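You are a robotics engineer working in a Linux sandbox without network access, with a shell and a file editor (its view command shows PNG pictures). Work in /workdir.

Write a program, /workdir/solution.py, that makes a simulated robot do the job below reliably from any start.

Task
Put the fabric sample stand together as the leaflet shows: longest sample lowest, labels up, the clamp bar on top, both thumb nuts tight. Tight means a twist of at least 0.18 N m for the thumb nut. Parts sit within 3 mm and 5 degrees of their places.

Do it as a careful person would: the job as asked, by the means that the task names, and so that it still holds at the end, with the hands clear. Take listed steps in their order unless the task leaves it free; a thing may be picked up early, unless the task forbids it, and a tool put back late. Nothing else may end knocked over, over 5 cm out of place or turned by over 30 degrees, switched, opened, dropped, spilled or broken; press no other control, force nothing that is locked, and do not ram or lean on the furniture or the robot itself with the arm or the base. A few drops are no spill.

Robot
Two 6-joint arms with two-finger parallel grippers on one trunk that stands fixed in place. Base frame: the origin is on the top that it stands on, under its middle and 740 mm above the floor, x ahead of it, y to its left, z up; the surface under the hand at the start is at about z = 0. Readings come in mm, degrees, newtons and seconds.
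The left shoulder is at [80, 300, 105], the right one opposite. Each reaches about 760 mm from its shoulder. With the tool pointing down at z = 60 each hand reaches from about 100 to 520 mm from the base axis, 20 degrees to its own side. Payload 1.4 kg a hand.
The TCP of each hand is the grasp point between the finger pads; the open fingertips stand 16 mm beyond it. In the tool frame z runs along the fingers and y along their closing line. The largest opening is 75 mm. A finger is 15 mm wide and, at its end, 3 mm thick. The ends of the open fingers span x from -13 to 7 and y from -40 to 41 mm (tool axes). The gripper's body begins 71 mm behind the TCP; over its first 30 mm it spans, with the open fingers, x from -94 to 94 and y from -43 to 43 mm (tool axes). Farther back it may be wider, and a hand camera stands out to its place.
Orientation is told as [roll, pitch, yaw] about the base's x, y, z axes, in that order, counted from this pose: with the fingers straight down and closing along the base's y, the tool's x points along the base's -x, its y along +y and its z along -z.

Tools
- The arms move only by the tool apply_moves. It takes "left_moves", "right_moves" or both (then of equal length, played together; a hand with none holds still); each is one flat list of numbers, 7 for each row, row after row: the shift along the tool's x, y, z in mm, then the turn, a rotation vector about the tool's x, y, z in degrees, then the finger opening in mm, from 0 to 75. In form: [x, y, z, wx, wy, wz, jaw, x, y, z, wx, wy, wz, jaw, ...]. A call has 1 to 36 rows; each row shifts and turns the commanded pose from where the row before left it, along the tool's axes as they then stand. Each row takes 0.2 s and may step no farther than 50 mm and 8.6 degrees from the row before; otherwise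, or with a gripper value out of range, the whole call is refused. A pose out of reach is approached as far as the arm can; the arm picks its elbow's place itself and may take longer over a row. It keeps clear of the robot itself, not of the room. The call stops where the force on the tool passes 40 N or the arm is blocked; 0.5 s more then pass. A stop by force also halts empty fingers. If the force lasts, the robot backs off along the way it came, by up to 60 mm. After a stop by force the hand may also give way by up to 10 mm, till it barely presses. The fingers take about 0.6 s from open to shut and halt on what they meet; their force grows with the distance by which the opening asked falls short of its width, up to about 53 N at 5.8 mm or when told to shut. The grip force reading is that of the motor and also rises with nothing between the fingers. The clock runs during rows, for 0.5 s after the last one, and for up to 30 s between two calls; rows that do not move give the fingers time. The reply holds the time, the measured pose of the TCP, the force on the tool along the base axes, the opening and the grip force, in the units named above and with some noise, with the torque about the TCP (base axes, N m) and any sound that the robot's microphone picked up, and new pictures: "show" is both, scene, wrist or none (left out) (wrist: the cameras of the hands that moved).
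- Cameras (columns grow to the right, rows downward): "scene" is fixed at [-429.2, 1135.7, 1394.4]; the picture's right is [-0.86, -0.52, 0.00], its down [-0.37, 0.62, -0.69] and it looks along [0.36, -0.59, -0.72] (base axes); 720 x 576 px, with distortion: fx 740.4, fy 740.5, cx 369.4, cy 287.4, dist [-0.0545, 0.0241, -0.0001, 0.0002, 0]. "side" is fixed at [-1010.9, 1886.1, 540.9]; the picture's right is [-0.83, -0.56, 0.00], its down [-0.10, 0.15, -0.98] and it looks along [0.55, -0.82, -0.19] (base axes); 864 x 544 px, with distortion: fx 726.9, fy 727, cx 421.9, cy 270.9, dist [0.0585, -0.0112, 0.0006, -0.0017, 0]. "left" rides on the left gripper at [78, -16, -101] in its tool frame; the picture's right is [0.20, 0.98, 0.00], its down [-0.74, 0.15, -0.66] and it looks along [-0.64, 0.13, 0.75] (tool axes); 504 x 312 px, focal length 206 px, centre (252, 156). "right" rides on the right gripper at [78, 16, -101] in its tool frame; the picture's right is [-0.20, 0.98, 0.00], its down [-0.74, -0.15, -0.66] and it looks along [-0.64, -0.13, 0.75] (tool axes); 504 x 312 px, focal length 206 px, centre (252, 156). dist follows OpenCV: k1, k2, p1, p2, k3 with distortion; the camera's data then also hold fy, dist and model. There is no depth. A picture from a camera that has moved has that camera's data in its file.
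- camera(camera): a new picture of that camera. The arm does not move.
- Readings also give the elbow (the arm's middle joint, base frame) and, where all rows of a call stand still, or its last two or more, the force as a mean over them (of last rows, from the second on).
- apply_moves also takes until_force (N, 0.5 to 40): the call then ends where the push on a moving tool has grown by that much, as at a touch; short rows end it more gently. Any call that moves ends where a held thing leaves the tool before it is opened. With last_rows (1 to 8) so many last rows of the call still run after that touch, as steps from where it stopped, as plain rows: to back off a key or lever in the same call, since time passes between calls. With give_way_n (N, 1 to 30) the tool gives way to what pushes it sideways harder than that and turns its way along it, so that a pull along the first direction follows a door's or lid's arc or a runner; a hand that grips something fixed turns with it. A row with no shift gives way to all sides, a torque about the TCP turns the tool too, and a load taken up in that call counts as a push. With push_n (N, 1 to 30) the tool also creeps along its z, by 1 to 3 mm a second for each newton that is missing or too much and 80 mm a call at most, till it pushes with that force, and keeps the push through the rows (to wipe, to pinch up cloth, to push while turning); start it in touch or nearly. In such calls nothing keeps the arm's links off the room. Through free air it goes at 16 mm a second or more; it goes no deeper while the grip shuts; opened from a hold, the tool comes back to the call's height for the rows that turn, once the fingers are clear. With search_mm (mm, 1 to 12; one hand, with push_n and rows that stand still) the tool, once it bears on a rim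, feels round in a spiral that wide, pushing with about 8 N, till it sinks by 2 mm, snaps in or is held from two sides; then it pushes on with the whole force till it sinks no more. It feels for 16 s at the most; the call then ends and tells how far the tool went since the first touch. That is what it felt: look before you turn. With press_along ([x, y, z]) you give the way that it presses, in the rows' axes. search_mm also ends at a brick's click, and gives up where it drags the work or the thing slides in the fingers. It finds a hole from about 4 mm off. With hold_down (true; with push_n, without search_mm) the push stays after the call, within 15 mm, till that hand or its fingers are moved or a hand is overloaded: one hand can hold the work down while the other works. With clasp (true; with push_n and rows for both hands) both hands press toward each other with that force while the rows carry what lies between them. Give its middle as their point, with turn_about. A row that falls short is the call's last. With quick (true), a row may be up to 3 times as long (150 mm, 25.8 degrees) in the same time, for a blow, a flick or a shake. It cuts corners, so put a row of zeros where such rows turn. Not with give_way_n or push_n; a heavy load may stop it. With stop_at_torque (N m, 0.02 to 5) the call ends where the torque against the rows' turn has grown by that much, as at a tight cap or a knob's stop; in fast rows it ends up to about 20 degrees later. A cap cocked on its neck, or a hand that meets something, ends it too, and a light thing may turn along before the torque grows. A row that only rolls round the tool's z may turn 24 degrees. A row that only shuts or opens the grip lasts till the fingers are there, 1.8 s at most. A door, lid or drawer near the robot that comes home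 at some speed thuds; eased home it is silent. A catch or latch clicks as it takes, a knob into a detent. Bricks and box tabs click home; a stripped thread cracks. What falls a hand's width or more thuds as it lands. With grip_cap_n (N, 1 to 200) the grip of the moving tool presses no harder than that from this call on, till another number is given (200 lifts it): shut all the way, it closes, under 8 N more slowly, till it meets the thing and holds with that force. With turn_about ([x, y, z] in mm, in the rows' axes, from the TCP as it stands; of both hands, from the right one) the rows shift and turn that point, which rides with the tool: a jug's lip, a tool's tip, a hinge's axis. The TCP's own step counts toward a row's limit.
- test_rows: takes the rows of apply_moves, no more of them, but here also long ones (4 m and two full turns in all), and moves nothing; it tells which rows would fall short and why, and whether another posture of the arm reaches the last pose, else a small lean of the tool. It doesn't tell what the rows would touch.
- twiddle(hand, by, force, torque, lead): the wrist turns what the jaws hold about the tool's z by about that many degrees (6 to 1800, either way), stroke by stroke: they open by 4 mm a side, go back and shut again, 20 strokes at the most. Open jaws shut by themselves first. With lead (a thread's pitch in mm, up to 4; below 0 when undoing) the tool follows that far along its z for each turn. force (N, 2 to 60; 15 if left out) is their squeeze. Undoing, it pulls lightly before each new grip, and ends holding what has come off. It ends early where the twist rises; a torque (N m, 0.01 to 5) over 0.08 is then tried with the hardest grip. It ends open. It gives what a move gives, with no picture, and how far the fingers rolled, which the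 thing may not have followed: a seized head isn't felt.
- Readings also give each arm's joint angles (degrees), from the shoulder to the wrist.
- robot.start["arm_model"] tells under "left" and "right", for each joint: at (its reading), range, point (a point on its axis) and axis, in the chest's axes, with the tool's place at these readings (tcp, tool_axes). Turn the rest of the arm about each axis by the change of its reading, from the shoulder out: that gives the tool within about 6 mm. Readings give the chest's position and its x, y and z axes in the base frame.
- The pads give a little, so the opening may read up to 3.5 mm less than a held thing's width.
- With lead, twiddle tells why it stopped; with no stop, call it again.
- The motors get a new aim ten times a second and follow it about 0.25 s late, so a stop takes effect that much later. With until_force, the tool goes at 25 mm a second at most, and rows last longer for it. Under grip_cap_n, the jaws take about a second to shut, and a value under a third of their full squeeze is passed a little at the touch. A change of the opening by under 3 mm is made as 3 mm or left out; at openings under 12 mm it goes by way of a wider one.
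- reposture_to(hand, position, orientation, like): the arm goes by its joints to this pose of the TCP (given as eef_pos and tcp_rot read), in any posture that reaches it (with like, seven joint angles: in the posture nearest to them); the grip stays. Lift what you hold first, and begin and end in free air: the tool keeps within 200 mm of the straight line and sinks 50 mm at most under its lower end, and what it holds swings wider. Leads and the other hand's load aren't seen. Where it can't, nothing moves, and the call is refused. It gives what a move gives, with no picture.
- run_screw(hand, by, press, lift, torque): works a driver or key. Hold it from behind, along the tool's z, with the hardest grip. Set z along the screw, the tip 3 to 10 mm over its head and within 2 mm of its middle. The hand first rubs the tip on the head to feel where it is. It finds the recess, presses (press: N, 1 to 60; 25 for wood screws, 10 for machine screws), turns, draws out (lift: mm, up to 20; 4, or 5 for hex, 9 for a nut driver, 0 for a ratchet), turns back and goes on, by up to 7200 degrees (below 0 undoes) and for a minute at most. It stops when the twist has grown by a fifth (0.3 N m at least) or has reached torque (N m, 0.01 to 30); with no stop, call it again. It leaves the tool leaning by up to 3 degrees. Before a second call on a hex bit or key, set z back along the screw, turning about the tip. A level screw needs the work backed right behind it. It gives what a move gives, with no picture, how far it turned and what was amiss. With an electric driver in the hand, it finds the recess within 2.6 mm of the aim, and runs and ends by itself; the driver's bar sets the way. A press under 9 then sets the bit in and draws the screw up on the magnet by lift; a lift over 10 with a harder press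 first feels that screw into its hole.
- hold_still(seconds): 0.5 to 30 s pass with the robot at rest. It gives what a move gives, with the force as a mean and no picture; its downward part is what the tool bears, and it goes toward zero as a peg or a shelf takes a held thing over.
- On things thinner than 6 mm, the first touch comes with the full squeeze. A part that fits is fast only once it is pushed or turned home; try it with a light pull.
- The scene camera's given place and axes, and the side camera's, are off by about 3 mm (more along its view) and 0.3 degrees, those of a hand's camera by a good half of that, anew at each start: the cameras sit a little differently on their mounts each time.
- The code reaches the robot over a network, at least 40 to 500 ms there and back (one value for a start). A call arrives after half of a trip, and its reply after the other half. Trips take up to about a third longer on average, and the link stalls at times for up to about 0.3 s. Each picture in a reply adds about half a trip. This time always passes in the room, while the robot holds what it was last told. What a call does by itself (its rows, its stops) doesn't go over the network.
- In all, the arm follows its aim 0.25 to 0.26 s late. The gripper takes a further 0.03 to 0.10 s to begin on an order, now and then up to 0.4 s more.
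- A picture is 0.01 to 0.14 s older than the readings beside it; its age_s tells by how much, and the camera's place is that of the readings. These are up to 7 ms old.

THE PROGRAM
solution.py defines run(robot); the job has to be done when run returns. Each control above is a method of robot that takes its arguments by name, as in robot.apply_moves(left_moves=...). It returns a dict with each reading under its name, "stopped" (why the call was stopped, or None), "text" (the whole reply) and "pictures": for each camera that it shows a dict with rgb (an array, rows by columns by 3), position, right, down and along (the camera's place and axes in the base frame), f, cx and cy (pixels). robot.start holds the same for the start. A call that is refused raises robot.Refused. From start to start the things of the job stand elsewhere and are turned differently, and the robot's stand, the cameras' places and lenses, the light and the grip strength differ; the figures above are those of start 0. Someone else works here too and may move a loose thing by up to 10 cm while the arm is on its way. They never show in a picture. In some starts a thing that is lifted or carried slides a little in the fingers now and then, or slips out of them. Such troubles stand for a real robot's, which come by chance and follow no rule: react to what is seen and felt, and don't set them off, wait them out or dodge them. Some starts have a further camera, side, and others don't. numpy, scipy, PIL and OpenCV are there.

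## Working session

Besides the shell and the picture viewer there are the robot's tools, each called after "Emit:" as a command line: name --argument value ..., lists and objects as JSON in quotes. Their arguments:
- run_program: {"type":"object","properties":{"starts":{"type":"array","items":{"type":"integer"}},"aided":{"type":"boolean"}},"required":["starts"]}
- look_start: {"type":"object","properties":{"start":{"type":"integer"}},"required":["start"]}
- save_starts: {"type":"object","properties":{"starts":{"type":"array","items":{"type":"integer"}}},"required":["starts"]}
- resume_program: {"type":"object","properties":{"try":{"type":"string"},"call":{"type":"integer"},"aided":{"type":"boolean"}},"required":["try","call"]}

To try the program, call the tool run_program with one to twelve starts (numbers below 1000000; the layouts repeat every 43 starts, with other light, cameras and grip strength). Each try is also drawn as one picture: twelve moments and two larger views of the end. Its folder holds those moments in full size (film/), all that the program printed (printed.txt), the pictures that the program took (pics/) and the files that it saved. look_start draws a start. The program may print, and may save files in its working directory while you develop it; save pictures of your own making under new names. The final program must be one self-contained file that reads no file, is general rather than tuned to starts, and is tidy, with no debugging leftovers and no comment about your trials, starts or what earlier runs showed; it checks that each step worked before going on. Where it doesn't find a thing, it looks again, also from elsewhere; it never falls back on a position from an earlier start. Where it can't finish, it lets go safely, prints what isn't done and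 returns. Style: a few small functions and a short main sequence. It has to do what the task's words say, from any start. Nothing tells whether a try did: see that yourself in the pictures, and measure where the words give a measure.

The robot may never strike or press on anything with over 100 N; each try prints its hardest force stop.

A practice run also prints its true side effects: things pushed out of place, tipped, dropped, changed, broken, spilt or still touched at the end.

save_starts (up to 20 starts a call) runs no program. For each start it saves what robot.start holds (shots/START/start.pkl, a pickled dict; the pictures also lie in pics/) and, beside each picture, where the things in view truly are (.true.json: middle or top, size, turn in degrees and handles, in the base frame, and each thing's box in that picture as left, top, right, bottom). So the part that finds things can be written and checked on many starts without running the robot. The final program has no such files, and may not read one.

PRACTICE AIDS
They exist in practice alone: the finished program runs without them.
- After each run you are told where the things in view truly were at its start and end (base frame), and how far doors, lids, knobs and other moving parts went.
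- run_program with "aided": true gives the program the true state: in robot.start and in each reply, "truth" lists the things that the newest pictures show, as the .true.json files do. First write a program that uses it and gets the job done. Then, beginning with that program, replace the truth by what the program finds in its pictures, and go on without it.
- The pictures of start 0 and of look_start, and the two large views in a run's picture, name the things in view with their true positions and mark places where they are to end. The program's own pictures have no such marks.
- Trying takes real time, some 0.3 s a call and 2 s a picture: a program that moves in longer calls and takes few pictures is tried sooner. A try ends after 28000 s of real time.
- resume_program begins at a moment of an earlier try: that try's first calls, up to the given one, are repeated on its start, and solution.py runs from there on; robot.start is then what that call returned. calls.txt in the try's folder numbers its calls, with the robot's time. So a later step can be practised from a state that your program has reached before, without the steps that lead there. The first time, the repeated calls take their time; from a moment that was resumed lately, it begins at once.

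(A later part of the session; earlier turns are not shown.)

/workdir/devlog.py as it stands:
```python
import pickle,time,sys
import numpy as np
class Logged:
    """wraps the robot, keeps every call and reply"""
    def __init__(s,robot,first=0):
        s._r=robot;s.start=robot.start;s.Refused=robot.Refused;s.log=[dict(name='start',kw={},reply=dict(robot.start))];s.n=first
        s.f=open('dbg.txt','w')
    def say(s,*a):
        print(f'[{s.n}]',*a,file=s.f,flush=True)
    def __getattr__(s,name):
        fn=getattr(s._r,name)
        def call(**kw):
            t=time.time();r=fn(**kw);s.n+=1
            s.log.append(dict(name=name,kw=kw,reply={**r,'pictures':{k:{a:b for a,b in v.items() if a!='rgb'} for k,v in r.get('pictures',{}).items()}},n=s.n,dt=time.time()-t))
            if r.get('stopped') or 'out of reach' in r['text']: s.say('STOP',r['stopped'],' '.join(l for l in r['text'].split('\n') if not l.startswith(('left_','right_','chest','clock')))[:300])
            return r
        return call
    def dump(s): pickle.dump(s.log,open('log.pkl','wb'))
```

```bash
cd /workdir; cat src/f_arm.py src/g_find.py
```

```text
# ---------------------------------------------------------------- the arms

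DEAD_BAND = np.array([0.25, 0.9, 0.65, 0.8, 0.75, 0.75])
SOFTNESS = np.array([0.041, 0.041, 0.041, 0.16, 0.16, 0.16])


class Trouble(Exception):
    """A step didn't work."""


class Arm:
    """One arm, driven in joint space with a lead that makes up for the friction in its joints."""

    def __init__(self, robot, world, side):
        self.robot, self.world, self.side = robot, world, side
        self.reply = robot.start
        self.restart()
        self.way, self.slack, self.trim = np.zeros((3, 6))
        self.jaw, self.margin = 75.0, 0
        self.part = self.hold = None

    def sensed(self, name):
        return self.reply[f"{self.side}_{name}"]

    @property
    def readings(self):
        return inverse(self.side, read_pose(self.reply, self.side))

    @property
    def joints(self):
        """Where the links truly stand."""
        return self.readings + self.world.joint_error(self.side, self.readings, self.slack)

    @property
    def tool(self):
        return self.world.stand(self.side) @ forward(self.side, self.joints)

    @property
    def load(self):
        """The frame of the part in the hand."""
        return self.tool @ self.hold

    def solve(self, poses):
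        return inverse(self.side, inv(self.world.stand(self.side)) @ poses)

    def spaced(self, aims, step):
        """Joint values that lead from the command through the aims in rows that the robot accepts."""
        path = [self.aim]
        for aim in aims:
            for count in range(1, 200):
                joints = np.linspace(path[-1], aim, count + 1)
                poses = forward(self.side, joints)
                rows = inv(poses[:-1]) @ poses[1:]
                if norm(rows[:, :3, 3], axis=1).max() <= step and norm(rotvec(rows[:, :3, :3]), axis=1).max() <= 8.4:
                    break
            path += list(joints[1:])
        return np.array(path[1:])

    def kept_clear(self, aims):
        """The aims, pushed aside where the robot would refuse them as too near to its own body."""
        body, hand = trunk() + limbs(self.side, self.world.postures), hand_balls(max(self.jaw, self.sensed("width")))
        pushes = np.array([pose(2 * unit(angle)) for angle in range(0, 360, 45)])
        for _ in range(4 + self.margin):
            near = np.flatnonzero(clearance(arm_balls(self.side, aims, hand), body) < self.margin)
            if len(near):
                options = inverse(self.side, pushes[:, None] @ forward(self.side, aims[near]))
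                best = clearance(arm_balls(self.side, options, hand), body).argmax(0)
                aims[near] = options[best, range(len(near))]
        return aims

    def row_to(self, aim):
        """The row that takes the command to these joints, rounded as the robot rounds it."""
        change = inv(self.command) @ forward(self.side, aim)
        shift, turn = change[:3, 3].round(1), rotvec(change[:3, :3]).round(2)
        self.aim, self.command = aim, self.command @ pose(shift, rot(turn))
        return [*shift.tolist(), *turn.tolist(), float(self.jaw)]

    def restart(self):
        self.aim, self.command = self.readings, read_pose(self.reply, self.side)

    def play(self, aims, step=45.0, rest=1):
        """Send the command through these joint values."""
        aims = self.spaced(np.clip([*aims, *[aims[-1]] * rest], -JOINT_ENDS, JOINT_ENDS), step)
        aims = self.spaced(self.kept_clear(aims), step + 3)
        for stretch in np.array_split(aims, -(-len(aims) // 36)):
            rows = [number for aim in stretch for number in self.row_to(aim)]
            self.reply = self.robot.apply_moves(**{self.side + "_moves": rows})
            self.world.postures[self.side] = self.readings
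            if self.reply["stopped"] or "out of reach" in self.reply["text"]:
                self.restart()
                self.margin += 6 * ("would meet" in self.reply["text"])
                raise Trouble(f"the {self.side} arm was stopped")

    def sync(self):
        """Make sure of the commanded pose; the hand has to be in free air."""
        self.restart()
        self.margin = 0
        self.reply = self.robot.reposture_to(hand=self.side, position=self.sensed("eef_pos"),
                                             orientation=self.sensed("tcp_rot"))

    def move(self, path, **options):
        """Bring the links through these angles."""
        aims, passed = [], [self.readings]
        for before, after in zip([self.joints, *path], path):
            self.way = np.where(abs(after - before) * LEVERS > 0.3, np.sign(after - before), self.way)
            passed.append(after - self.world.joint_error(self.side, after, self.way))
            aims.append(passed[-1] + self.way * DEAD_BAND + self.trim)
        self.play(aims, **options)
        self.track(passed[:-1])

    def track(self, passed):
        """Follow the play in the gears along the readings passed."""
        for change in np.diff([*passed, self.readings], axis=0):
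            self.slack = np.clip(self.slack + change / BACKLASH.max(), -1, 1)

    def travel(self, goal):
        """Go to these joint values by a free route."""
        carried = hand_balls(self.jaw if self.part is None else self.part.size[1])
        if self.part:
            carried = np.r_[carried, placed(self.hold, part_balls(self.part))]
        path = route(self.world, self.side, self.joints, goal, carried)
        if path is None:
            raise Trouble(f"the {self.side} arm has no free way")
        self.trim[:] = 0
        self.move(path, rest=3)

    def above(self, target, height):
        return lifted(self.side, self.solve(target), height)

    def rise(self, height):
        self.move([lifted(self.side, self.joints, height * share) for share in (0.3, 0.6, 1)], step=15)

    def line(self, target, spacing=25.0, **options):
        """Move the tool straight to the target."""
        start = self.tool
        twist = twist_between(start, target)
        count = int(max(norm(twist[:3]) / spacing, norm(twist[3:]) / 8)) + 1
        self.move(self.solve(np.array([nudged(start, twist * (k + 1) / count) for k in range(count)])), **options)

    def hover(self, target, rise=10.0):
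        """Come to the target from above, each joint always from the same side, and learn from what is missed."""
        goal, above = self.solve(target), self.above(target, rise)
        way = np.where(abs(goal - above) * LEVERS > 4, np.sign(goal - above), 1)
        back = above - way * np.maximum(0, 4 / LEVERS - way * (goal - above))
        self.move([above, back, back, (back + goal) / 2, goal])
        self.trim += (0.5 - 0.2 * SHOULDER) * np.clip(goal - self.joints, -1.5, 1.5)

    def dip(self, depth):
        """Lower the tool by the shoulder alone, which leaves its place over the stand as it is."""
        start = self.readings
        lever = norm(self.tool[:2, 3] - BASES[self.side]) - SHOULDER_OUT
        self.play([start + self.trim + SHOULDER * (np.degrees(depth / lever) + DEAD_BAND)], step=5)
        self.track([start])

    def pressing(self, target, force):
        """Joints that make the tool press down with this force where it is held at the target."""
        joints = self.solve(target)
        return joints - force * SOFTNESS * sensitivity(lambda joints: forward(self.side, joints), joints)[2]

    def grip(self, jaw):
        self.jaw = jaw
        self.play([self.aim], rest=2)

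    def grips(self, part):
        return abs(self.sensed("width") - part.size[1] + 1.2) < 2.5

    def look(self):
        picture = self.robot.camera(camera=self.side)["pictures"][self.side]
        return self.world.view(self.side, picture, self.sensed("width"), self.slack)
# ---------------------------------------------------------------- finding things

CELL = 3.0
CELLS = np.stack(np.meshgrid(np.arange(-150, 1000, CELL), np.arange(-850, 850, CELL), [0], indexing="ij"), -1)[:, :, 0]
CUBE = np.array(list(product((-1, 1), repeat=3)))


def hide_robot(world, view):
    """Mask the arms, the pole and the leaflet."""
    view.cover_balls(POLE_BALLS)
    for side, base in BASES.items():
        view.cover(CUBE * [40, 104, 4] + [*base, 4])
        if side != view.name:
            view.cover_balls(np.r_[[[*base, 40, 50]], whole_arm(side, world.postures[side])])
    if world.leaflet is not None:
        frame, half, _ = box(*board(world.leaflet))
        view.cover(apply(frame, CUBE * half))


def top_view(world, view, height):
    """The view seen from above, in parts of the table's colour, and where that is known."""
    points = CELLS + UP * height
    rays = view.camera[:3, 3] - points
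    known = view.shows(points) & (rays[..., 2] > 0.3 * norm(rays, axis=-1))
    if world.bench is not None:
        known &= (np.abs(apply(inv(world.bench), points)[..., :2]) < np.array(TABLE_SIZE) / 2 - 10).all(-1)
    else:
        known &= (points[..., 0] > 100) & (norm(points[..., :2] - [250, 0], axis=-1) < 450)
    colours = view.sample(view.project(points)[0])**(1 / GAMMA)
    return colours / table_colour(colours, known), known


def table_colour(colours, known):
    """The colour that the bare table has around each cell."""
    small, known = colours[::4, ::4], known[::4, ::4]
    if known.sum() < 30:
        return 1.0
    bright = small[known].sum(1) > np.percentile(small[known].sum(1), 30)
    table = np.median(small[known][bright], axis=0)
    for tolerance in (0.12, 0.06, 0.04):
        bare = known * np.exp(-(norm(tint(small**GAMMA) - tint(table**GAMMA), axis=-1) / tolerance)**4)
        weight = cv2.GaussianBlur(bare, (0, 0), 7)[..., None]
        table = (cv2.GaussianBlur(small * bare[..., None], (0, 0), 7) + 0.01 * table) / (weight + 0.01)
    return cv2.resize(table, colours.shape[1::-1]) + 1e-3


def likeness(part, colours):
    """From 1 for the part's own colour down to 0."""
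    own = tint(np.array(part.colour)**GAMMA)
    scale = 0.05 + (0.35 if part.kind == "nut" else 0.16) * norm(own)
    return 1 / (1 + (norm((tint(colours**GAMMA) - own) * [0.7, 1, 1], axis=-1) / scale)**4)


def candidates(world, view, part, base, blockers):
    """Frames at this height where the view has a patch of the part's colour and shape, the best first."""
    colours, known = top_view(world, view, base + (8.5 if part.kind == "nut" else part.size[2]))
    like = (likeness(part, cv2.GaussianBlur(colours, (0, 0), 0.8)) - 0.5) * known
    cells = 2 * np.argwhere(cv2.blur(like, (5, 5))[::2, ::2] > (0.0 if part.kind != "nut" else 0.01))
    cells = cells[cv2.blur(like, (31, 31))[tuple(cells.T)] != 0]
    for size, frame in blockers:
        if frame[2, 3] + size[2] > base + 7:
            cells = cells[(np.abs(apply(inv(frame), CELLS[tuple(cells.T)])[:, :2]) > np.array(size[:2]) / 2 + 5).any(1)]
    rim, normals = part.outline(step=16)
    yaws = heading(world.frame(part)[:3, 0]) + (np.arange(-88, 90, 4) if part.kind != "nut" else np.zeros(1))
    scores = np.zeros((len(yaws), len(cells)), np.float32)
    for score, yaw in zip(scores, yaws):
        for sign, points in ((1, rim - 6 * normals), (-1, rim + 7 * normals)):
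            steps = np.int32((apply(planar(0, 0, yaw), points)[:, :2] / CELL).round()) @ [like.shape[1], 1]
            score += sign * like.take(cells @ [like.shape[1], 1] + steps[:, None], mode="wrap").mean(0)
    best, places = scores.max(0), CELLS[tuple(cells.T)]
    for _ in range(4):
        if len(best) and best.max() > {"foot": 0.4, "nut": 0.6}.get(part.kind, 0.27):
            index = best.argmax()
            yield planar(*places[index, :2], yaws[scores[:, index].argmax()], base)
            best[norm(places - places[index], axis=1) < 30] = 0


def find(world, view, part, blockers):
    """The frame at which the view shows the part, or None."""
    bases = range(0, 100, 15) if part.fallen else [world.height(part) * (part.where == "stand")]
    spread, radii = (FALL_ERROR, (10, 8, 6, 4, 3)) if part.fallen else (FIND_ERROR, (6, 4, 3))
    for frame in (frame for base in bases for frame in candidates(world, view, part, base, blockers)):
        frame = fit_frame(view, part, frame, frame, spread, radii, blockers, holes=False)
        if part.kind != "nut":
            turns = np.array([0, 180] if part.kind == "sample" and part.where != "stand" else [0])
            frames = frame @ np.array([planar(along, 0, turn) for along in np.arange(-60, 61, 1.5) for turn in turns])
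            scores = agreement(view, part, frames, blockers).reshape(-1, len(turns))
            frame = frames[(cv2.blur(scores, (1, 3)) - turns / 900).argmax()]
        frame = fit_frame(view, part, frame, frame, spread, (4, 3, 2, 2), blockers)
        count, share = support(view, part, frame, blockers)
        behind = [2 * apply(frame, [UP * part.size[2] / 2])[0] - view.camera[:3, 3]]
        twin = any(size == part.size and crosses_box(view.camera[:3, 3], behind, size, other) for size, other in blockers)
        if share > 0.5 and count > 0.5 * len(part.outline()[0]) and not twin:
            needed = 0.5 if part.kind == "foot" or part.faint else 1.4 if part.where == "stand" else 1.6
            if part.kind == "nut" or agreement(view, part, frame[None], blockers) > needed:
                return frame
    return None


def locate(world, view, part, confirmed):
    """Search the view for the part, or for the foot by the top of its stack; return whether it is now on the map."""
    if part.where == "stand":
        return False
    mark, stand = world.top if part is world.foot else part, [world.foot] + world.on("stand")
    rivals = (world.on("table") if part.kind == "nut" else confirmed) + world.on("stand")
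    frame = find(world, view, mark, [(other.size, world.frame(other)) for other in rivals
                                     if other not in (stand if part is world.foot else [part])])
    if frame is None:
        return False
    before = world.state.copy(), world.covariance.copy(), part.where
    world.sight(view, part, frame @ inv(world.frame(mark)) @ world.frame(part))
    if world.confirm(view, [mark]):
        return True
    world.state, world.covariance, part.where = before
    world.aim_view(view)
    return False


def observe(world, view):
    """Bring the map up to date with the view; return the parts that it shows."""
    hide_robot(world, view)
    confirmed = []
    for part in world.in_view(view):
        if part.kind != "nut" and world.doubt(view, part) > 5 and locate(world, view, part, confirmed):
            confirmed.append(part)
    pixels_per_mm = {part: view.picture["f"] / view.project(world.frame(part)[:3, 3])[1] for part in world.in_view(view)}
    sure = [part for part, scale in pixels_per_mm.items()
            if part not in confirmed and world.doubt(view, part) < (min(8 * scale, 12) if part.kind == "nut" else 12)]
    confirmed += world.confirm(view, sure)
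    for part in world.in_view(view) + world.on("lost"):
        if part not in confirmed and locate(world, view, part, confirmed):
            confirmed.append(part)
    for part in confirmed:
        for seat in world.frame(world.foot) @ seats(world, part) if part.fallen else ():
            if norm(twist_between(seat, world.frame(part))[:3]) < 3.5:
                world.place(part, seat, "stand", 1.0)
    return confirmed


def brass_within(view, brass, nut, middles, axes):
    """How much more brass than not the view has within the outlines of nuts with these middles and axes."""
    rays = middles - view.camera[:3, 3]
    ranges = norm(rays, axis=-1)
    rays /= ranges[:, None]
    across = np.cross(axes, rays)
    sine = norm(across, axis=-1, keepdims=True) + 1e-9
    steps, radius = np.linspace(-0.95, 0.95, 20), nut.size[0] / 2
    reach = nut.size[2] / 2 * sine + radius * np.abs((axes * rays).sum(-1, keepdims=True)) * np.sqrt(1 - steps**2)
    chords = middles[:, None] + radius * steps[:, None] * (across / sine)[:, None]
    points = chords[:, :, None] + (reach[..., None] * steps)[..., None] * np.cross(rays, across / sine)[:, None, None]
    return (view.sample(view.project(points)[0], brass).mean(2) * reach).mean(1) * (180 / ranges)**2


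def attitude(views, nut, middle):
    """The middle of a nut and the direction of its closed top, by its outlines and its hole; or None."""
    brasses = [np.clip(-10 * tint(view.image)[..., 2] - 3.3, -1, 1) * (view.free > 9000) for view in views]
    heights = np.linspace(0.001, 0.999, 400)
    axes = np.array([unit(137.5 * k) * np.sqrt(1 - height**2) + UP * height for k, height in enumerate(heights)])
    shifts, axis = np.array(list(product(range(-3, 4), repeat=3))), UP

    def scores(middles, axes):
        return sum(brass_within(*pair, nut, *np.broadcast_arrays(middles, axes)) for pair in zip(views, brasses))

    for step in (6, 2.5, 1, 0.5, 0.25):
        middle = middle + step * shifts[scores(middle + step * shifts, axis).argmax()]
        axis = axes[scores(middle, axes).argmax()] if step < 3 else axis
    face, closed = shifts[shifts[:, 2] == 0] @ np.linalg.svd(axis[None])[2][::-1] * 1.5, 0.0
    for view in views:
        facing = axis @ (view.camera[:3, 3] - middle) / norm(view.camera[:3, 3] - middle)
        light = view.sample(view.project(middle + np.sign(facing) * axis * nut.size[2] / 2 + face)[0]).sum(-1)
        closed += facing * np.clip(light.min() / np.median(light) - 0.55, -0.3, 0.3)
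    return (middle, axis * np.sign(closed)) if scores(middle[None], axis)[0] > 5 * len(views) else None


def leaflet_scores(views, frames):
    """For frames of the leaflet's lower edge: how clearly the views show a bright board there."""
    width, height = LEAFLET_SIZE
    rim, normals = Part("board", "board", (width, height, 0), None).outline(step=30)
    upright = pose(turn=rot((0, LEAFLET_TILT, 0)) @ [[0, 0, 1], [1, 0, 0], [0, 1, 0]]) @ pose((0, height / 2, 0))
    points, scores = apply(frames @ upright, np.r_[rim - 5 * normals, rim + 5 * normals]), 0
    for view in views:
        inside, outside = np.split(view.sample(view.project(points)[0]).sum(-1) + 0.01, 2, axis=1)
        seen = np.logical_and(*np.split(view.shows(points), 2, axis=1))
        scores += (np.clip(np.log(inside / outside) / 0.3, -0.5, 1) * seen).sum(1)
    return scores


def find_leaflet(world, views):
    """The frame of the lower edge of the leaflet, which stands behind the foot, or None."""
    best = world.bench @ pose((210, 0, 0))
    for steps, counts in (((8, 8, 3), (5, 16, 5)), ((2, 2, 0.7), (4, 4, 4))):
        grid = product(*(step * np.arange(-count, count + 1) for step, count in zip(steps, counts)))
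        frames = best @ np.array([planar(*entry) for entry in grid])
        scores = leaflet_scores(views, frames)
        best = frames[scores.argmax()]
    return best if scores.max() > 45 else None
```

```bash
cd /workdir; cat src/h_skills.py src/i_job.py
```

```text
# ---------------------------------------------------------------- skills

STROKE, TIGHT, PRESS = 45.0, 0.35, 5.0


def fingertips(tool):
    """The level frame between the fingertips, with y along their closing line."""
    return pose(apply(tool, [FINGERTIP * UP])[0], rot((0, 0, heading(tool[:3, 1]) - 90)))


def borne_out(view, part, frame, slack):
    """Whether the view has a part in the hand at frame: its holes, or a nut's rims, within slack."""
    if part.kind == "nut":
        return (np.abs(match_edges(view, part, frame, [], 3)[2]) < slack + 0.5).sum() > 8
    misses = [min(norm(np.diff(pair, axis=0)), norm(np.diff(view.project(pair)[0], axis=0)))
              for pair in match_holes(view, part, frame, [])]
    share = support(view, part, frame, [])[1]
    return np.mean(misses) < slack and share > 0.45 if misses else share > 0.8


def held_frame(view, part, expected, spread):
    """Where the view has the part that should be in the hand about there, or None."""
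    tips = fingertips(view.tool)
    for scale, radii in ((1, (4, 3, 2, 2)), (3, (16, 12, 8, 5, 3, 2, 2))):
        frame = fit_frame(view, part, expected, tips, scale * spread, radii)
        if borne_out(view, part, frame, 1.5):
            return frame
    return None


def see(arm):
    """Look from the hand, check what it holds, and return the parts that show on the table."""
    view, part = arm.look(), arm.part
    if part:
        frame = view.tool @ arm.hold
        if not borne_out(view, part, frame, 0.7):
            frame = held_frame(view, part, frame, SLIP_ERROR)
        if frame is None:
            raise Trouble(f"the {part.name} doesn't show in the hand as it should")
        arm.hold = inv(view.tool) @ frame
        rim, normals = part.outline()
        view.cover(apply(frame, np.r_[rim + normals, rim + normals + UP * part.size[2]]))
    return observe(arm.world, view)


def approach(arm, part, grasp):
    """Bring the hand over its place on the part, by sight, and return that place."""
    world = arm.world
    for height in (90, 32):
        expected = world.frame(part) @ grasp
        arm.travel(arm.above(expected, height))
        seen = part in see(arm)
        if part.where != "table" or norm(twist_between(expected, world.frame(part) @ grasp)) > 15:
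            raise Trouble(f"the {part.name} has been moved")
    if not seen:
        part.where = "lost"
        raise Trouble(f"the {part.name} isn't where it was")
    return poise(arm, world.frame(part) @ grasp, part.size[2] + 7)


def poise(arm, target, height):
    """Bring the hand to rest right over the target, and return that."""
    for _ in range(3):
        arm.hover(raised(target, height))
        if norm(twist_between(target, arm.tool)[:2]) < 2.5:
            break
    return target


def take(arm, part, grasp):
    """Grip the part with the fingertips on the table, and lift it."""
    arm.jaw = opening(part)
    part.tried += (arm.world.frame(part) @ grasp,)
    target = approach(arm, part, grasp)
    arm.line(raised(target, 2 if part.kind == "nut" else -3), spacing=5)
    if arm.tool[2, 3] > target[2, 3] + part.size[2] * 0.4 + 3.3:
        raise Trouble(f"the fingers didn't get down beside the {part.name}")
    arm.grip(0)
    view = arm.look()
    tips, lying = fingertips(view.tool), arm.world.frame(part)
    aside = tips[:3, 1] * (tips[:3, 1] @ (target - view.tool)[:3, 3])
    frame = held_frame(view, part, pose(-aside) @ lying, GRIP_ERROR)
    if frame is None or not arm.grips(part):
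        raise Trouble(f"the fingers didn't close on the {part.name} as they should")
    arm.part, arm.hold, part.where, part.tried = part, inv(view.tool) @ frame, "hand", ()
    arm.rise(max(40, POSTS[0, 2] + 20 - frame[2, 3]) if frame[2, 3] > 14 else 40)
    part.fallen = False


def let_go(arm, frame, where, spread):
    part, arm.part = arm.part, None
    arm.world.place(part, frame, where, spread)
    arm.grip(opening(part) + 2)


def lay(arm, spot):
    """Put the part in the hand down on the table."""
    arm.travel(arm.above(spot @ inv(arm.hold), 40))
    with suppress(Trouble):
        see(arm)
    if np.isinf(strain(arm.solve(spot @ inv(arm.hold)))):
        raise Trouble(f"the {arm.part.name} can't be laid down there as it is held")
    arm.line(raised(spot, 12) @ inv(arm.hold))
    arm.line(raised(spot, -6) @ inv(arm.hold), spacing=5)
    let_go(arm, arm.load, "table", 4.0)
    arm.rise(40)


def drag(arm, part, grasp, spot):
    """Press the shut fingers on the part and draw it toward the spot."""
    arm.jaw = 0.0
    part.tried += (arm.world.frame(part) @ grasp,)
    start = approach(arm, part, grasp)
    shift = twist_between(arm.world.frame(part), spot) * [1, 1, 0, 0, 0, 0]
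    arm.move([arm.pressing(start, PRESS)], step=5, rest=2)
    arm.move([arm.pressing(nudged(start, shift * share), PRESS) for share in np.linspace(0, 1, 9)], step=10)
    arm.world.place(part, arm.tool @ inv(grasp), spread=25.0)
    arm.rise(40)


def turn(arm, nut, grasp, release):
    """Grip a nut that lies badly, and let it go with the tool at release, so that it tips onto a better face."""
    arm.jaw, target = opening(nut), arm.world.frame(nut) @ grasp
    nut.tried += (target,)
    arm.travel(arm.above(target, 50))
    arm.line(poise(arm, target, 28), spacing=5)
    arm.grip(0)
    if not arm.grips(nut):
        raise Trouble(f"the fingers didn't close on the {nut.name} as they should")
    arm.part, arm.hold, nut.where, nut.tried = nut, inv(grasp), "hand", ()
    arm.rise(40)
    arm.travel(arm.above(release, 40))
    arm.line(raised(release, 12))
    arm.line(raised(release, -4), spacing=5)
    let_go(arm, planar(*fingertips(arm.tool)[:2, 3], 0), "table", 10.0)
    arm.rise(40)


def line_up(arm, seat):
    """Measure the stand and the part in the hand from beside the posts; return the part's frame on their tops."""
    world = arm.world
    on_top, choice = raised(seat, POSTS[0, 2] - seat[2, 3]), np.arange(6) // 2 / 4
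    for _ in range(4):
        foot = world.frame(world.foot)
        stations = np.array([foot @ pose((-back, aside, 16)) @ on_top @ inv(arm.hold)
                             for back, aside in product((0, 25, 50), (-105, 105))])
        best = np.argmin(choice + rate(arm.side, stations, 0, obstacles(world, arm.side), rise=0))
        arm.travel(arm.solve(stations[best]))
        if not any(part is world.foot or part.where == "stand" for part in see(arm)):
            choice[best % 2::2] += 1
            choice[best] += 5
        elif norm(twist_between(foot, world.frame(world.foot))) < 10:
            return world.frame(world.foot) @ on_top
    world.foot.where = "lost"
    raise Trouble("the foot isn't where it was")


def offset(arm, top):
    """How far the holes of the part in the hand are from the tops of the posts."""
    anchor = np.zeros((1, 3)) if arm.part.kind == "nut" else arm.part.holes * [1, 1, 0]
    return (apply(arm.load, anchor) - apply(top, anchor)).mean(0)


def tap(arm, top, aim):
    """Let the part down on the posts at this offset; return where it met them and how low it got."""
    for _ in range(4):
        arm.hover(pose((*aim, 10)) @ top @ inv(arm.hold))
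        over = offset(arm, top)
        if norm(over[:2] - aim) < 1.3 and abs(twist_between(top, arm.load)[5]) < 0.7:
            break
    arm.dip(over[2] + 11)
    return np.r_[over[:2], offset(arm, top)[2]]


def thread(arm, top, doubt, taps):
    """Tap the part where its holes most likely lie over the posts till it sinks; return its frame at their tops."""
    steps = np.arange(-7, 7.1, 0.25)
    grid = np.stack(np.meshgrid(steps, steps), -1)
    chance = np.exp(-0.5 * (grid**2).sum(-1) / doubt**2)
    rim = tap(arm, top, 6 * arm.tool[:2, 1])[2]
    for _ in range(taps):
        best = np.unravel_index(cv2.GaussianBlur(chance, (0, 0), 2).argmax(), chance.shape)
        *spot, height = tap(arm, top, grid[best])
        if height < rim - 3.5:
            return pose((*offset(arm, top)[:2], rim)) @ top
        chance *= 1 - 0.85 * np.exp(-(norm(grid - spot, axis=-1) / 0.9)**4)
        rim += (height - rim) / 4
    return None


def lower(arm, top, depth):
    """Let the part down the posts, with a wiggle that takes it past the steps below their threads."""
    hole, phase = top @ pose(arm.part.holes[0] * [1, 1, 0]), np.linspace(0, 2 * np.pi, 33)[1:, None]
    grasp = inv(hole) @ top @ inv(arm.hold)
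    wiggle, descent = np.sin(phase * [2, 3, 0, 0, 0, 4]) * [2.2, 2.2, 0, 0, 0, 3], (8 + 1.6 * phase) * np.eye(6)[2]
    for vigour in np.linspace(1, 1.5, 6):
        arm.move(arm.solve(np.array([nudged(hole, twist) for twist in vigour * (wiggle - descent)]) @ grasp))
        arm.line(raised(hole, -23 * vigour) @ grasp, spacing=6)
        if offset(arm, top)[2] < -16:
            arm.line(raised(hole, -depth - 3) @ grasp, spacing=6)
            if offset(arm, top)[2] < 9 - depth:
                return
            break
        arm.line(raised(hole, -9) @ grasp)
    raise Trouble(f"the {arm.part.name} sticks on the posts")


def mount(arm, seat):
    """Thread the part in the hand onto the posts and let it down to its seat."""
    world, part, depth = arm.world, arm.part, POSTS[0, 2] - seat[2, 3]
    for doubt, taps in ((1.3, 10), (2.2, 20), (3.5, 30)):
        top = line_up(arm, seat)
        arm.line(raised(top, 20) @ inv(arm.hold))
        top = thread(arm, top, doubt, taps)
        if top is not None:
            break
        arm.rise(25)
    else:
        raise Trouble(f"the {part.name} didn't go onto the posts")
    if part.kind != "nut":
        lower(arm, top, depth)
    let_go(arm, world.frame(world.foot) @ seat, "stand", 1.0)
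    arm.line(raised(arm.tool, depth + 15))


def stroke_path(arm, centre):
    """Joints that turn the hand clockwise about a nut, with the lean that is easiest."""
    ahead, options = heading(centre[:2] - BASES[arm.side]), []
    for lean in (12, 16, 20, 24, 28, 32):
        tools = [planar(*centre[:2], ahead + angle, centre[2]) @ tool_pose((lean / 12, 0, 0), 0, lean) @ TIP
                 for angle in np.linspace(STROKE, -STROKE, 13)]
        options.append(arm.solve(np.array(tools)))
    return min(options, key=lambda joints: strain(joints).max() + norm(joints[0, 4]) / 40)


def tighten(arm, nut):
    """Turn the nut down stroke by stroke till it resists; its twist is read four times in each stroke."""
    arm.jaw = 44.0
    arm.travel(lifted(arm.side, stroke_path(arm, arm.world.frame(nut)[:3, 3])[0], 35))
    see(arm)
    for stroke in range(45):
        centre = arm.world.frame(nut)[:3, 3] + 5 * UP
        path = stroke_path(arm, centre)
        arm.move(path[::-1] if stroke else path[:1])
        arm.grip(0)
        if not arm.grips(nut):
            nut.fallen = True
            arm.world.place(nut, pose(centre), "lost")
            raise Trouble(f"the {nut.name} isn't on its post")
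        for quarter in np.split(stroke_path(arm, centre - 3 * UP)[1:], 4):
            arm.move(quarter, rest=0)
            nut.tight = arm.sensed("moment")[2] > TIGHT
            if nut.tight:
                arm.grip(44)
                return arm.rise(30)
        arm.grip(44)
        arm.world.state[nut.slot][2] = max(arm.world.height(nut) - 0.25, POSTS[0, 2] - 12)
    raise Trouble(f"the {nut.name} doesn't get tight")


def recover(arm):
    """Get the hand into free air, and lay down what it still holds."""
    world, part = arm.world, arm.part
    if part and arm.sensed("width") < part.size[1] - 8:
        part.fallen = True
        world.place(part, arm.load, "lost")
        arm.part = part = None
    if part is None and arm.jaw == 0:
        arm.grip(min(arm.sensed("width") + 18, 75))
    arm.rise(np.clip(CRUISE - arm.tool[2, 3], 5, 40 if part is None else 100))
    arm.sync()
    if part:
        spots = free_spots(world, part)
        cost = rate(arm.side, spots @ inv(arm.hold), opening(part), obstacles(world, arm.side))
        lay(arm, spots[np.argmin(cost + norm(spots[:, :2, 3] - arm.load[:2, 3], axis=1) / 300)])
# ---------------------------------------------------------------- the job

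NEAR_LOOKOUTS = [(25, 200, 15), (0, 190, 10), (55, 230, 12)]
FAR_LOOKOUTS = [(90, 190, 10), (-25, 200, 15), (-60, 190, 10), (-5, 300, 15), (35, 320, 20), (75, 300, 15),
                (-40, 320, 20), (0, 400, 28)]
BASE_LOOKOUTS = [(swing, 190, 12, -100) for swing in (15, -30, -60, -90)] + [(-60, 190, 12, 100)]


class Job:
    """The two arms at work on one stand."""

    def __init__(self, robot):
        self.robot, self.world = robot, World(robot.start)
        self.arms = {side: Arm(robot, self.world, side) for side in BASES}
        self.arm = None

    def use(self, side):
        if self.arm is not self.arms[side]:
            self.arm = self.arms[side]
            self.arm.sync()
        return self.arm

    def park(self, side):
        if norm(self.arms[side].joints - self.world.parked[side]) > 8:
            self.use(side).travel(self.world.parked[side])

    def call(self, side):
        """The arm on this side, with the other one out of its way."""
        self.park(OTHER[side])
        return self.use(side)

    def overview(self):
        view = self.world.view("scene", self.robot.camera(camera="scene")["pictures"]["scene"])
        observe(self.world, view)
        return view

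    def look_from(self, side, joints):
        arm = self.call(side)
        arm.jaw = 75.0
        arm.travel(joints)
        view = arm.look()
        observe(self.world, view)
        return [view, self.overview()]

    def survey(self):
        """Find the foot, and by it the walls and the leaflet, without reaching out."""
        world, views = self.world, [self.overview()]
        for side in BASES:
            self.park(side)
        views.append(self.overview())
        for entry in NEAR_LOOKOUTS:
            for side in BASES:
                views += self.look_from(side, lookout(side, *entry))
            if world.foot.where == "table":
                world.bench = world.frame(world.foot)
                world.leaflet = find_leaflet(world, views)
                if world.leaflet is not None:
                    break
        else:
            raise Trouble("the foot or the leaflet is nowhere to be seen")
        for part, view in product(world.on("table"), views):
            if crosses_box(view.camera[:3, 3], world.frame(part)[None, :3, 3], *board(world.leaflet)):
                part.where = "lost"
        world.parked = {side: parking(world, side) for side in BASES}
        self.overview()

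    def search(self, parts):
        """Look from one place after another, near where they were last seen first, till these parts are found."""
        world = self.world
        entries = NEAR_LOOKOUTS + FAR_LOOKOUTS + BASE_LOOKOUTS
        places = [(side, lookout(side, *entry)) for entry in entries for side in BASES]
        places = [(side, joints) for side, joints in places
                  if clearance(arm_balls(side, joints, hand_balls(75)), obstacles(world, side)) > 15]
        while places and (lost := [part for part in parts if part.where == "lost"]):
            misses = [norm(forward(*place)[:2, 3] - world.frame(lost[0])[:2, 3]) for place in places]
            self.attempt(self.look_from, *places.pop(np.argmin(misses)))

    def attempt(self, step, *arguments):
        """Try a step; if it goes wrong, get the hand free and empty. Return what the step returns, or None."""
        try:
            return step(*arguments)
        except (Trouble, self.robot.Refused) as trouble:
            print(trouble)
        for _ in range(3):
            with suppress(Trouble, self.robot.Refused):
                return recover(self.arm)
        raise Trouble(f"the {self.arm.side} arm can't get free")

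    def inspect(self, nut):
        """Look at a nut from three sides to learn how it lies."""
        world, views = self.world, []
        yaws, leans = np.array(list(product(range(0, 360, 15), (0, 15, 30, 40)))).T
        middle = world.frame(nut)[:3, 3] + UP * nut.size[2] / 2
        tools = np.array([tool_pose(middle + 65 * UP, yaw, lean) for yaw, lean in zip(yaws, leans)])
        costs = {side: rate(side, tools, 75, obstacles(world, side), 0) + ((leans - 25) / 20)**2 for side in BASES}
        arm = self.call(min(BASES, key=lambda side: np.sort(costs[side])[8]))
        arm.jaw = 75.0
        while len(views) < 3 and np.isfinite(costs[arm.side].min()):
            best = costs[arm.side].argmin()
            costs[arm.side] += 8 * np.exp(-(wrap(yaws - yaws[best]) / 50)**2)
            arm.travel(arm.solve(tools[best]))
            views.append(arm.look())
            observe(world, views[-1])
        found = attitude(views, nut, middle) if views else None
        if found is None:
            nut.where = "lost"
            raise Trouble(f"the {nut.name} isn't where it was")
        middle, nut.axis = found
        nut.fallen = middle[2] > 12
        world.place(nut, pose(middle - UP * nut.size[2] / 2), spread=3.0)

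    def advance(self, part, again):
        """Mount the part, or bring it to where it can be mounted from."""
        if again and part.kind == "nut":
            self.inspect(part)
        plan = plan_for(self.world, part)
        if plan is None:
            part.where = "lost"
            raise Trouble(f"neither arm can get at the {part.name}")
        arm = self.call(plan.side)
        if plan.action in ("drag", "turn"):
            return (drag if plan.action == "drag" else turn)(arm, part, plan.grasp, plan.target)
        take(arm, part, plan.grasp)
        (mount if plan.action == "mount" else lay)(arm, plan.target)

    def fasten(self, nut):
        centre = self.world.frame(nut)[:3, 3]
        side = min(BASES, key=lambda side: strain(stroke_path(self.arms[side], centre)).max() + (side != self.arm.side))
        tighten(self.call(side), nut)

    def assemble(self, part):
        """Go on till the part is on the stand, and a nut tight."""
        foot = self.world.foot
        for attempt in range(16):
            self.search([foot, part])
            if "lost" not in (foot.where, part.where):
                self.attempt(*((self.fasten, part) if part.where == "stand" else (self.advance, part, attempt > 0)))
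            if part.done:
                return
        raise Trouble(f"the {part.name} can't be fitted")


def lookout(side, swing, reach, lean, roll=0):
    """Joints that hold the hand's camera over the table; swing and roll count toward the other arm."""
    yaw, roll = (swing, roll) if side == "right" else (-swing, -roll)
    return inverse(side, tool_pose([*BASES[side], 190] + reach * unit(yaw), yaw, lean)) + roll * ROLL


def run(robot):
    job = Job(robot)
    parts = job.world.parts[1:]
    try:
        job.survey()
        job.search(parts)
        for part in parts:
            job.assemble(part)
        print("The stand is put together and both thumb nuts are tight.")
    except (Trouble, robot.Refused) as trouble:
        print(f"Not finished: {trouble}. Still to be fitted:", ", ".join(part.name for part in parts if not part.done))
    with suppress(Trouble):
        job.attempt(job.park, job.arm.side)
```

```bash
cd /workdir; cat x/dev.py; cat x/exp_drop.py; cat t/s.sh
```

```text
# development hooks: logging around the skills
import sys;sys.path.insert(0,'/workdir')
import lib,pickle,time,traceback
from devlog import Logged
np.set_printoptions(precision=1,suppress=True,linewidth=200)
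R=None;T0=time.time();JOB=[]
def true_of(part):
    for e in R.log[::-1][:3]:
        if 'truth' in e['reply']:
            return [(t['centre'],t['yaw'],t['tilt']) for t in e['reply']['truth'] if t['size'][1]==part.size[0] or part.kind=='nut' and 'nut' in t['name']]
    return ''
def hook(name,after=None,before=None,owner=None):
    f=getattr(owner,name) if owner else globals()[name]
    def g(*a,**k):
        if before: before(*a,**k)
        r=f(*a,**k)
        if after: after(r,*a,**k)
        return r
    setattr(owner,name,g) if owner else globals().__setitem__(name,g)
def xyz(F): return np.r_[F[:3,3],heading(F[:3,0])]
LAST={}
def seen(r,w,v):
    it=[(p,w.frame(p)) for p in w.on('table','stand')]+([LAST.pop('held')] if 'held' in LAST else [])
    cv2.imwrite(f'd{R.n:04d}.jpg',lib.draw(v,it,1 if v.name=='scene' else 2,True)[...,::-1])
    t=twist_between(LAST['cam'],v.camera)
    R.say('  obs',v.name,f'dcam {norm(t[:3]):.1f} {norm(t[3:]):.1f}',' '.join(p.name[:4]+('' if p in r else '?') for p in w.parts if p in r or p in w.in_view(v)),'| lost',' '.join(p.name[:4] for p in w.on('lost')))
hook('observe',seen,lambda w,v:(LAST.update(cam=v.camera),lib.dump_view(w,v,f'o{R.n:04d}.pkl')))
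_fit=fit_frame
def fit_frame(*a,**k):
    LAST['fit']=r=_fit(*a,**k);return r
def held(r,v,p,h,sp):
    F=LAST['fit'];LAST['held']=(p,F)
    R.say('  held' if r is not None else '  HELD-BAD','d',(np.kron(np.eye(2),fingertips(v.tool)[:3,:3].T)@twist_between(h,F)),np.round(support(v,p,F,[]),2),'holes',len(match_holes(v,p,F,[])),'tip',apply(inv(F)@v.tool,[[0,0,16]])[0],'load',xyz(F),true_of(p))
    if r is None: cv2.imwrite(f'd{R.n:04d}.jpg',lib.draw(v,[LAST.pop('held')],2,True)[...,::-1])
hook('held_frame',held,lambda v,p,h,sp:lib.dump_view(JOB[0].world,v,f'h{R.n:04d}.pkl',part=JOB[0].world.parts.index(p),expected=h))
hook('place',None,lambda w,p,F,where='table',spread=15.:spread==60 and p.where!='lost' and R.say('  REPLACE',p.name,twist_between(w.frame(p),F)),owner=World)
hook('plan_for',lambda r,w,p:R.say(f'PLAN t={time.time()-T0:.0f}',p.name,xyz(w.frame(p)),r and (r.action,r.side,round(float(r.cost),1),xyz(r.grasp@inv(TIP)),round(np.degrees(np.arccos(-r.grasp[2,2]))),xyz(r.target))))
hook('tap',lambda r,a,top,aim:R.say('  tap',np.array(aim),r,'hov z',round(LAST['hz'],1),'rot',twist_between(top,a.load)[3:],'F',a.sensed('ft_force')))
hook('thread',lambda r,a,top,*k:R.say(' threaded',a.side,a.part.name,r if r is None else (r-top)[:3,3],'q',a.joints,'load',xyz(a.load),true_of(a.part)))
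hook('approach',lambda r,a,p,g:R.say(' over',twist_between(r,a.tool),xyz(a.world.frame(p)),true_of(p)))
hook('grip',lambda r,a,j,**k:j or R.say('  grip',a.sensed('width'),a.sensed('finger_force'),'tip',apply(a.tool,[[0,0,16]])[0],'F',a.sensed('ft_force'),'M',a.sensed('moment')),lambda a,j,**k:j and R.say('  open M',a.sensed('moment'),a.sensed('ft_force'),a.sensed('width')),owner=Arm)
hook('let_go',None,lambda a,F,*k:R.say(' let go',xyz(a.load),xyz(F),true_of(a.part)))
hook('find_leaflet',lambda r,w,v:R.say('LEAFLET',r is not None and xyz(r),'foot',xyz(w.bench)))
hook('dip',None,lambda a,d:LAST.update(hz=d-11),owner=Arm)
hook('__init__',lambda r,j,rb:JOB.append(j),owner=Job)
LIMIT=2700
def keep(j,*a):
    if time.time()-T0>LIMIT or R.troubles>14: raise RuntimeError('dev limit')
    w=j.world;pickle.dump(dict(n=R.n,world={k:v for k,v in vars(w).items() if k not in('parts','foot')},parts=[vars(p) for p in w.parts],arm=j.arm and j.arm.side,
      arms={s:{**{k:v for k,v in vars(a).items() if k not in('robot','world','part','reply')},'part':a.part and w.parts.index(a.part)} for s,a in j.arms.items()}),open(f'ck{R.n:04d}.pkl','wb'))
hook('attempt',None,keep,owner=Job)
_init=Trouble.__init__
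def _t(s,*a): _init(s,*a);R.troubles+=1;R.say('TROUBLE',*a)
Trouble.__init__=_t
def restore(j,f):
    d=pickle.load(open(f,'rb'));w=j.world;vars(w).update(d['world'])
    for p,v in zip(w.parts,d['parts']): vars(p).update({k:x for k,x in v.items() if k not in('size','colour')})
    for s,v in d['arms'].items(): vars(j.arms[s]).update(v);j.arms[s].part=v['part'] and w.parts[v['part']]
    j.arm=d['arm'] and j.arms[d['arm']];R.n=d['n']
main=run
def run(robot):
    global R
    R=Logged(robot);R.troubles=0
    try: main(R)
    except Exception: R.say(traceback.format_exc());print(traceback.format_exc()[-600:])
    finally:
        R.say(f'END t={time.time()-T0:.0f} clock',R.log[-1]['reply'].get('clock'),[(s,JOB[0].world.state[JOB[0].world.slots[s]][:6]) for s in BASES]);R.dump()
hook('attitude',lambda r,v,n,m:R.say('  ATTITUDE',len(v),r and (r[0],(r[1]*10).round()),true_of(n)))
import os
RNG=np.random.default_rng(int(os.getcwd().split('start')[-1]))
BUDGET={};FUSE=[None];LIMIT=3300
_take=take
def take(arm,part,grasp):
    left=BUDGET.setdefault(part.name,2 if part.kind=='nut' else int(RNG.random()<0.45))
    FUSE[0]=int(RNG.integers(3,55)) if left else None
    _take(arm,part,grasp)
_play=Arm.play
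def play(arm,aims,step=45.0,rest=1):
    if arm.part and FUSE[0] is not None:
        rows=arm.spaced(np.clip([*aims,*[aims[-1]]*rest],-JOINT_ENDS,JOINT_ENDS),step)
        if len(rows)>FUSE[0]:
            k,FUSE[0]=FUSE[0],None;BUDGET[arm.part.name]-=1
            _play(arm,rows[:max(k,1)],step,0)
            if arm.part.kind=='nut' and arm.tool[2,3]>110 and RNG.random()<0.8:
                _play(arm,[arm.aim+[0,0,0,-RNG.uniform(0,30),RNG.uniform(-50,50),0]])
            R.say('DROP',arm.part.name,xyz(arm.load))
            arm.jaw=70.;_play(arm,[arm.aim],rest=3);arm.jaw=0.
            R.say('   fell',true_of(arm.part));R.troubles-=1
            arm.reply=dict(arm.reply);arm.reply[arm.side+'_width']=0.;arm.jaw=70.
            raise Trouble('dropped '+arm.part.name[:5])
        FUSE[0]-=len(rows)
    _play(arm,aims,step,rest)
Arm.play=play
def tighten(arm,nut):
    nut.tight=True;R.say('SKIP tighten',true_of(nut))
#!/bin/bash
# s.sh RUN_startS from to [width]
awk -v a=$2 -v b=$3 '{n=substr($1,2,length($1)-2)+0} n>=a&&n<=b' /workdir/runs/$1/dbg.txt | grep -v "open M" | sed 's/  */ /g; s/\[ /[/g; s/\. / /g' | cut -c1-${4:-170}
```

```bash
cd /workdir; for s in 365 381; do echo == $s; grep -n -E "DROP|fell|TROUBLE|ATTITUDE|PLAN" runs/034_start$s/dbg.txt | cut -c1-190 | head -60; done
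```

```text
== 365
9:[16] PLAN t=68 navy sample [ 356. -276.   -0.    2.] ('mount', 'right', 0.6, array([ 37.7,   0. ,   0. , 180. ]), 15, array([-3. ,  0. , 19.8,  0. ]))
26:[58] TROUBLE the right arm was stopped
31:[64] PLAN t=209 navy sample [306.5 -83.6  17.6 -20.6] ('mount', 'right', 2.2, array([ 75.3,   0. ,   0. , 180. ]), 15, array([-3. ,  0. , 19.8,  0. ]))
34:[68] TROUBLE the navy sample isn't where it was
38:[73] PLAN t=333 navy sample [303.3 -83.3  13.2 -12.8] ('mount', 'right', 3.2, array([ 37.7,   0. ,   0. , 180. ]), 15, array([-3. ,  0. , 19.8,  0. ]))
41:[77] TROUBLE the navy sample isn't where it was
242:[475] PLAN t=2284 navy sample [313.5 -18.9  52.9  23.7] ('mount', 'right', 1.0, array([ 12.6,   0. ,   0. , 180. ]), 20, array([-3. ,  0. , 19.8,  0. ]))
245:[479] TROUBLE the navy sample isn't where it was
252:[494] PLAN t=2365 navy sample [320.1 -34.7  70.8  14.4] ('mount', 'right', 0.7, array([ 37.7,   0. ,   0. , 180. ]), 15, array([-3. ,  0. , 19.8,  0. ]))
255:[498] TROUBLE the navy sample isn't where it was
344:[680] PLAN t=2928 navy sample [ 338.2  -41.5   80.1 -160.5] ('lay', 'left', 3.7, array([  0.,   0.,   0., 180.]), 16, array([340., 225.,   0., -20.]))
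347:[686] TROUBLE the navy sample isn't where it was
351:[693] PLAN t=2974 navy sample [299.7 -91.6   6.6 -10. ] ('drag', 'right', 10.2, array([ 121.8,   18.4,    8.5, -139.4]), 10, array([ 273.5, -106.3,    6.6,  -10. ]))
354:[697] TROUBLE the navy sample isn't where it was
359:[703] PLAN t=3022 navy sample [300.3 -87.1  10.7 -14.2] ('lay', 'right', 5.8, array([-25.1,   0. ,   0. , 180. ]), 0, array([ 415., -300.,    0.,    0.]))
363:[707] TROUBLE the navy sample has been moved
364:[709] PLAN t=3044 navy sample [317.6 -36.9  72.9  10.1] ('mount', 'right', 1.2, array([ 25.1,   0. ,   0. , 180. ]), 20, array([-3. ,  0. , 19.8,  0. ]))
367:[711] TROUBLE the navy sample has been moved
368:[713] PLAN t=3053 navy sample [ 398.5  -18.6   91.7 -165.4] ('lay', 'right', 3.8, array([ 0.,  0.,  0., -0.]), 15, array([ 365., -375.,    0.,   80.]))
371:[717] TROUBLE the navy sample isn't where it was
374:[722] PLAN t=3082 navy sample [319.9 -39.2  74.   15.8] ('mount', 'right', 2.0, array([ 62.8,   0. ,   0. , 180. ]), 20, array([-3. ,  0. , 19.8,  0. ]))
386:[743] PLAN t=3128 teal sample [234.4 128.4   0.  177.3] ('mount', 'right', 1.8, array([ 42.2,   0. ,   0. , 180. ]), 15, array([ 7.5,  0. , 27.8,  0. ]))
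398:[766] PLAN t=3187 green sample [256.6 353.    0.  176.2] ('lay', 'left', 3.0, array([-6.1,  0. ,  0. , -0. ]), 0, array([165., 100.,   0.,  60.]))
408:[783] PLAN t=3218 green sample [164.2 100.6   0.   59.9] ('mount', 'right', 0.4, array([ 18.4,   0. ,   0. , 180. ]), 15, array([18. ,  0. , 35.8,  0. ]))
415:[795] TROUBLE the right arm was stopped
419:[803] PLAN t=3259 green sample [179.7 123.8   7.7  56.2] ('mount', 'right', 0.3, array([ 18.4,   0. ,   0. , 180. ]), 15, array([18. ,  0. , 35.8,  0. ]))
== 381
9:[16] PLAN t=107 navy sample [ 402.  -202.5    0.    -2.1] ('mount', 'right', 1.0, array([ 25.1,   0. ,   0. , 180. ]), 24, array([-3. ,  0. , 19.8,  0. ]))
16:[28] TROUBLE the right arm was stopped
20:[34] PLAN t=180 navy sample [ 399.6 -201.1    5.8   -0.5] ('mount', 'right', 0.8, array([ 25.1,   0. ,   0. , 180. ]), 24, array([-3. ,  0. , 19.8,  0. ]))
32:[55] PLAN t=242 teal sample [379.1 136.2   0.   -6.5] ('mount', 'left', 0.6, array([ 18.1,   0. ,   0. , 180. ]), 20, array([ 7.5,  0. , 27.8,  0. ]))
45:[79] PLAN t=346 green sample [ 532.5  398.2    0.  -173.5] ('lay', 'left', 3.3, array([ 6.1,  0. ,  0. , -0. ]), 15, array([140.,  25.,   0., 100.]))
52:[88] TROUBLE the left arm was stopped
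57:[94] PLAN t=402 green sample [ 530.1  396.     0.4 -171. ] ('lay', 'left', 3.3, array([ 6.1,  0. ,  0. , -0. ]), 15, array([140.,  25.,   0., 100.]))
66:[109] PLAN t=448 green sample [140.8  27.6   0.  100.3] ('mount', 'right', 1.0, array([  6.1,   0. ,   0. , 180. ]), 24, array([18. ,  0. , 35.8,  0. ]))
73:[121] TROUBLE the right arm was stopped
77:[127] PLAN t=495 green sample [145.3  44.4   0.5 101.1] ('mount', 'right', 0.7, array([  6.1,   0. ,   0. , 180. ]), 24, array([18. ,  0. , 35.8,  0. ]))
84:[137] TROUBLE the right arm was stopped
88:[145] PLAN t=554 green sample [144.7  72.1   8.1 102.8] ('mount', 'right', 0.7, array([  6.1,   0. ,   0. , 180. ]), 24, array([18. ,  0. , 35.8,  0. ]))
100:[170] PLAN t=619 yellow sample [ 450.4 -110.3   -0.    -2.4] ('mount', 'right', 0.7, array([  6.3,   0. ,   0. , 180. ]), 24, array([28.5,  0. , 43.8,  0. ]))
108:[187] DROP yellow sample [390.5  18.6  96.    0.1]
109:[188]    fell [([394.0, 20.0, 77.0], -90.0, 9)]
110:[188] TROUBLE dropped yello
113:[195] PLAN t=733 yellow sample [390.3  20.9  75.9  -1. ] ('mount', 'left', 0.4, array([  6.3,   0. ,   0. , 180. ]), 20, array([28.5,  0. , 43.8,  0. ]))
128:[224] PLAN t=797 red sample [427.2 232.2  -0.   11. ] ('mount', 'left', 0.4, array([ -6.5,   0. ,   0. , 180. ]), 20, array([39. ,  0. , 51.8,  0. ]))
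140:[246] PLAN t=854 beige sample [ 531.7 -358.7   -0.  -165.7] ('lay', 'right', 3.0, array([ 0.,  0.,  0., -0.]), 15, array([ 140.,  -25.,    0., -100.]))
149:[263] PLAN t=887 beige sample [138.9 -25.7   0.  -99.8] ('mount', 'left', 0.4, array([-12.1,   0. ,   0. , 180. ]), 20, array([49.5,  0. , 59.8,  0. ]))
161:[286] PLAN t=935 grey sample [ 256.1 -343.1   -0.    60.8] ('mount', 'right', 1.3, array([-25.,   0.,   0., 180.]), 24, array([60. ,  0. , 67.8,  0. ]))
174:[312] PLAN t=985 clamp bar [ 193.7 -200.2    0.   -43.8] ('mount', 'left', 0.7, array([-13.,   0.,   0., 180.]), 24, array([71. ,  0. , 75.8,  0. ]))
186:[341] PLAN t=1044 first thumb nut [125.7 240.9   0.   -0.1] ('turn', 'left', 11.5, array([ -1.9,   0.5,   6.1, 165.1]), 42, array([284.7, -78.1,  25.5,  30. ]))
188:[346] TROUBLE the left arm has no free way
193:[358] TROUBLE the right arm has no free way
195:[362] TROUBLE the right arm has no free way
197:[366] TROUBLE the right arm has no free way
199:[370] TROUBLE the right arm has no free way
201:[374] TROUBLE the right arm has no free way
203:[378] TROUBLE the right arm has no free way
205:[382] TROUBLE the right arm has no free way
207:[386] TROUBLE the right arm has no free way
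210:[390] TROUBLE the right arm has no free way
212:[394] TROUBLE the right arm has no free way
```

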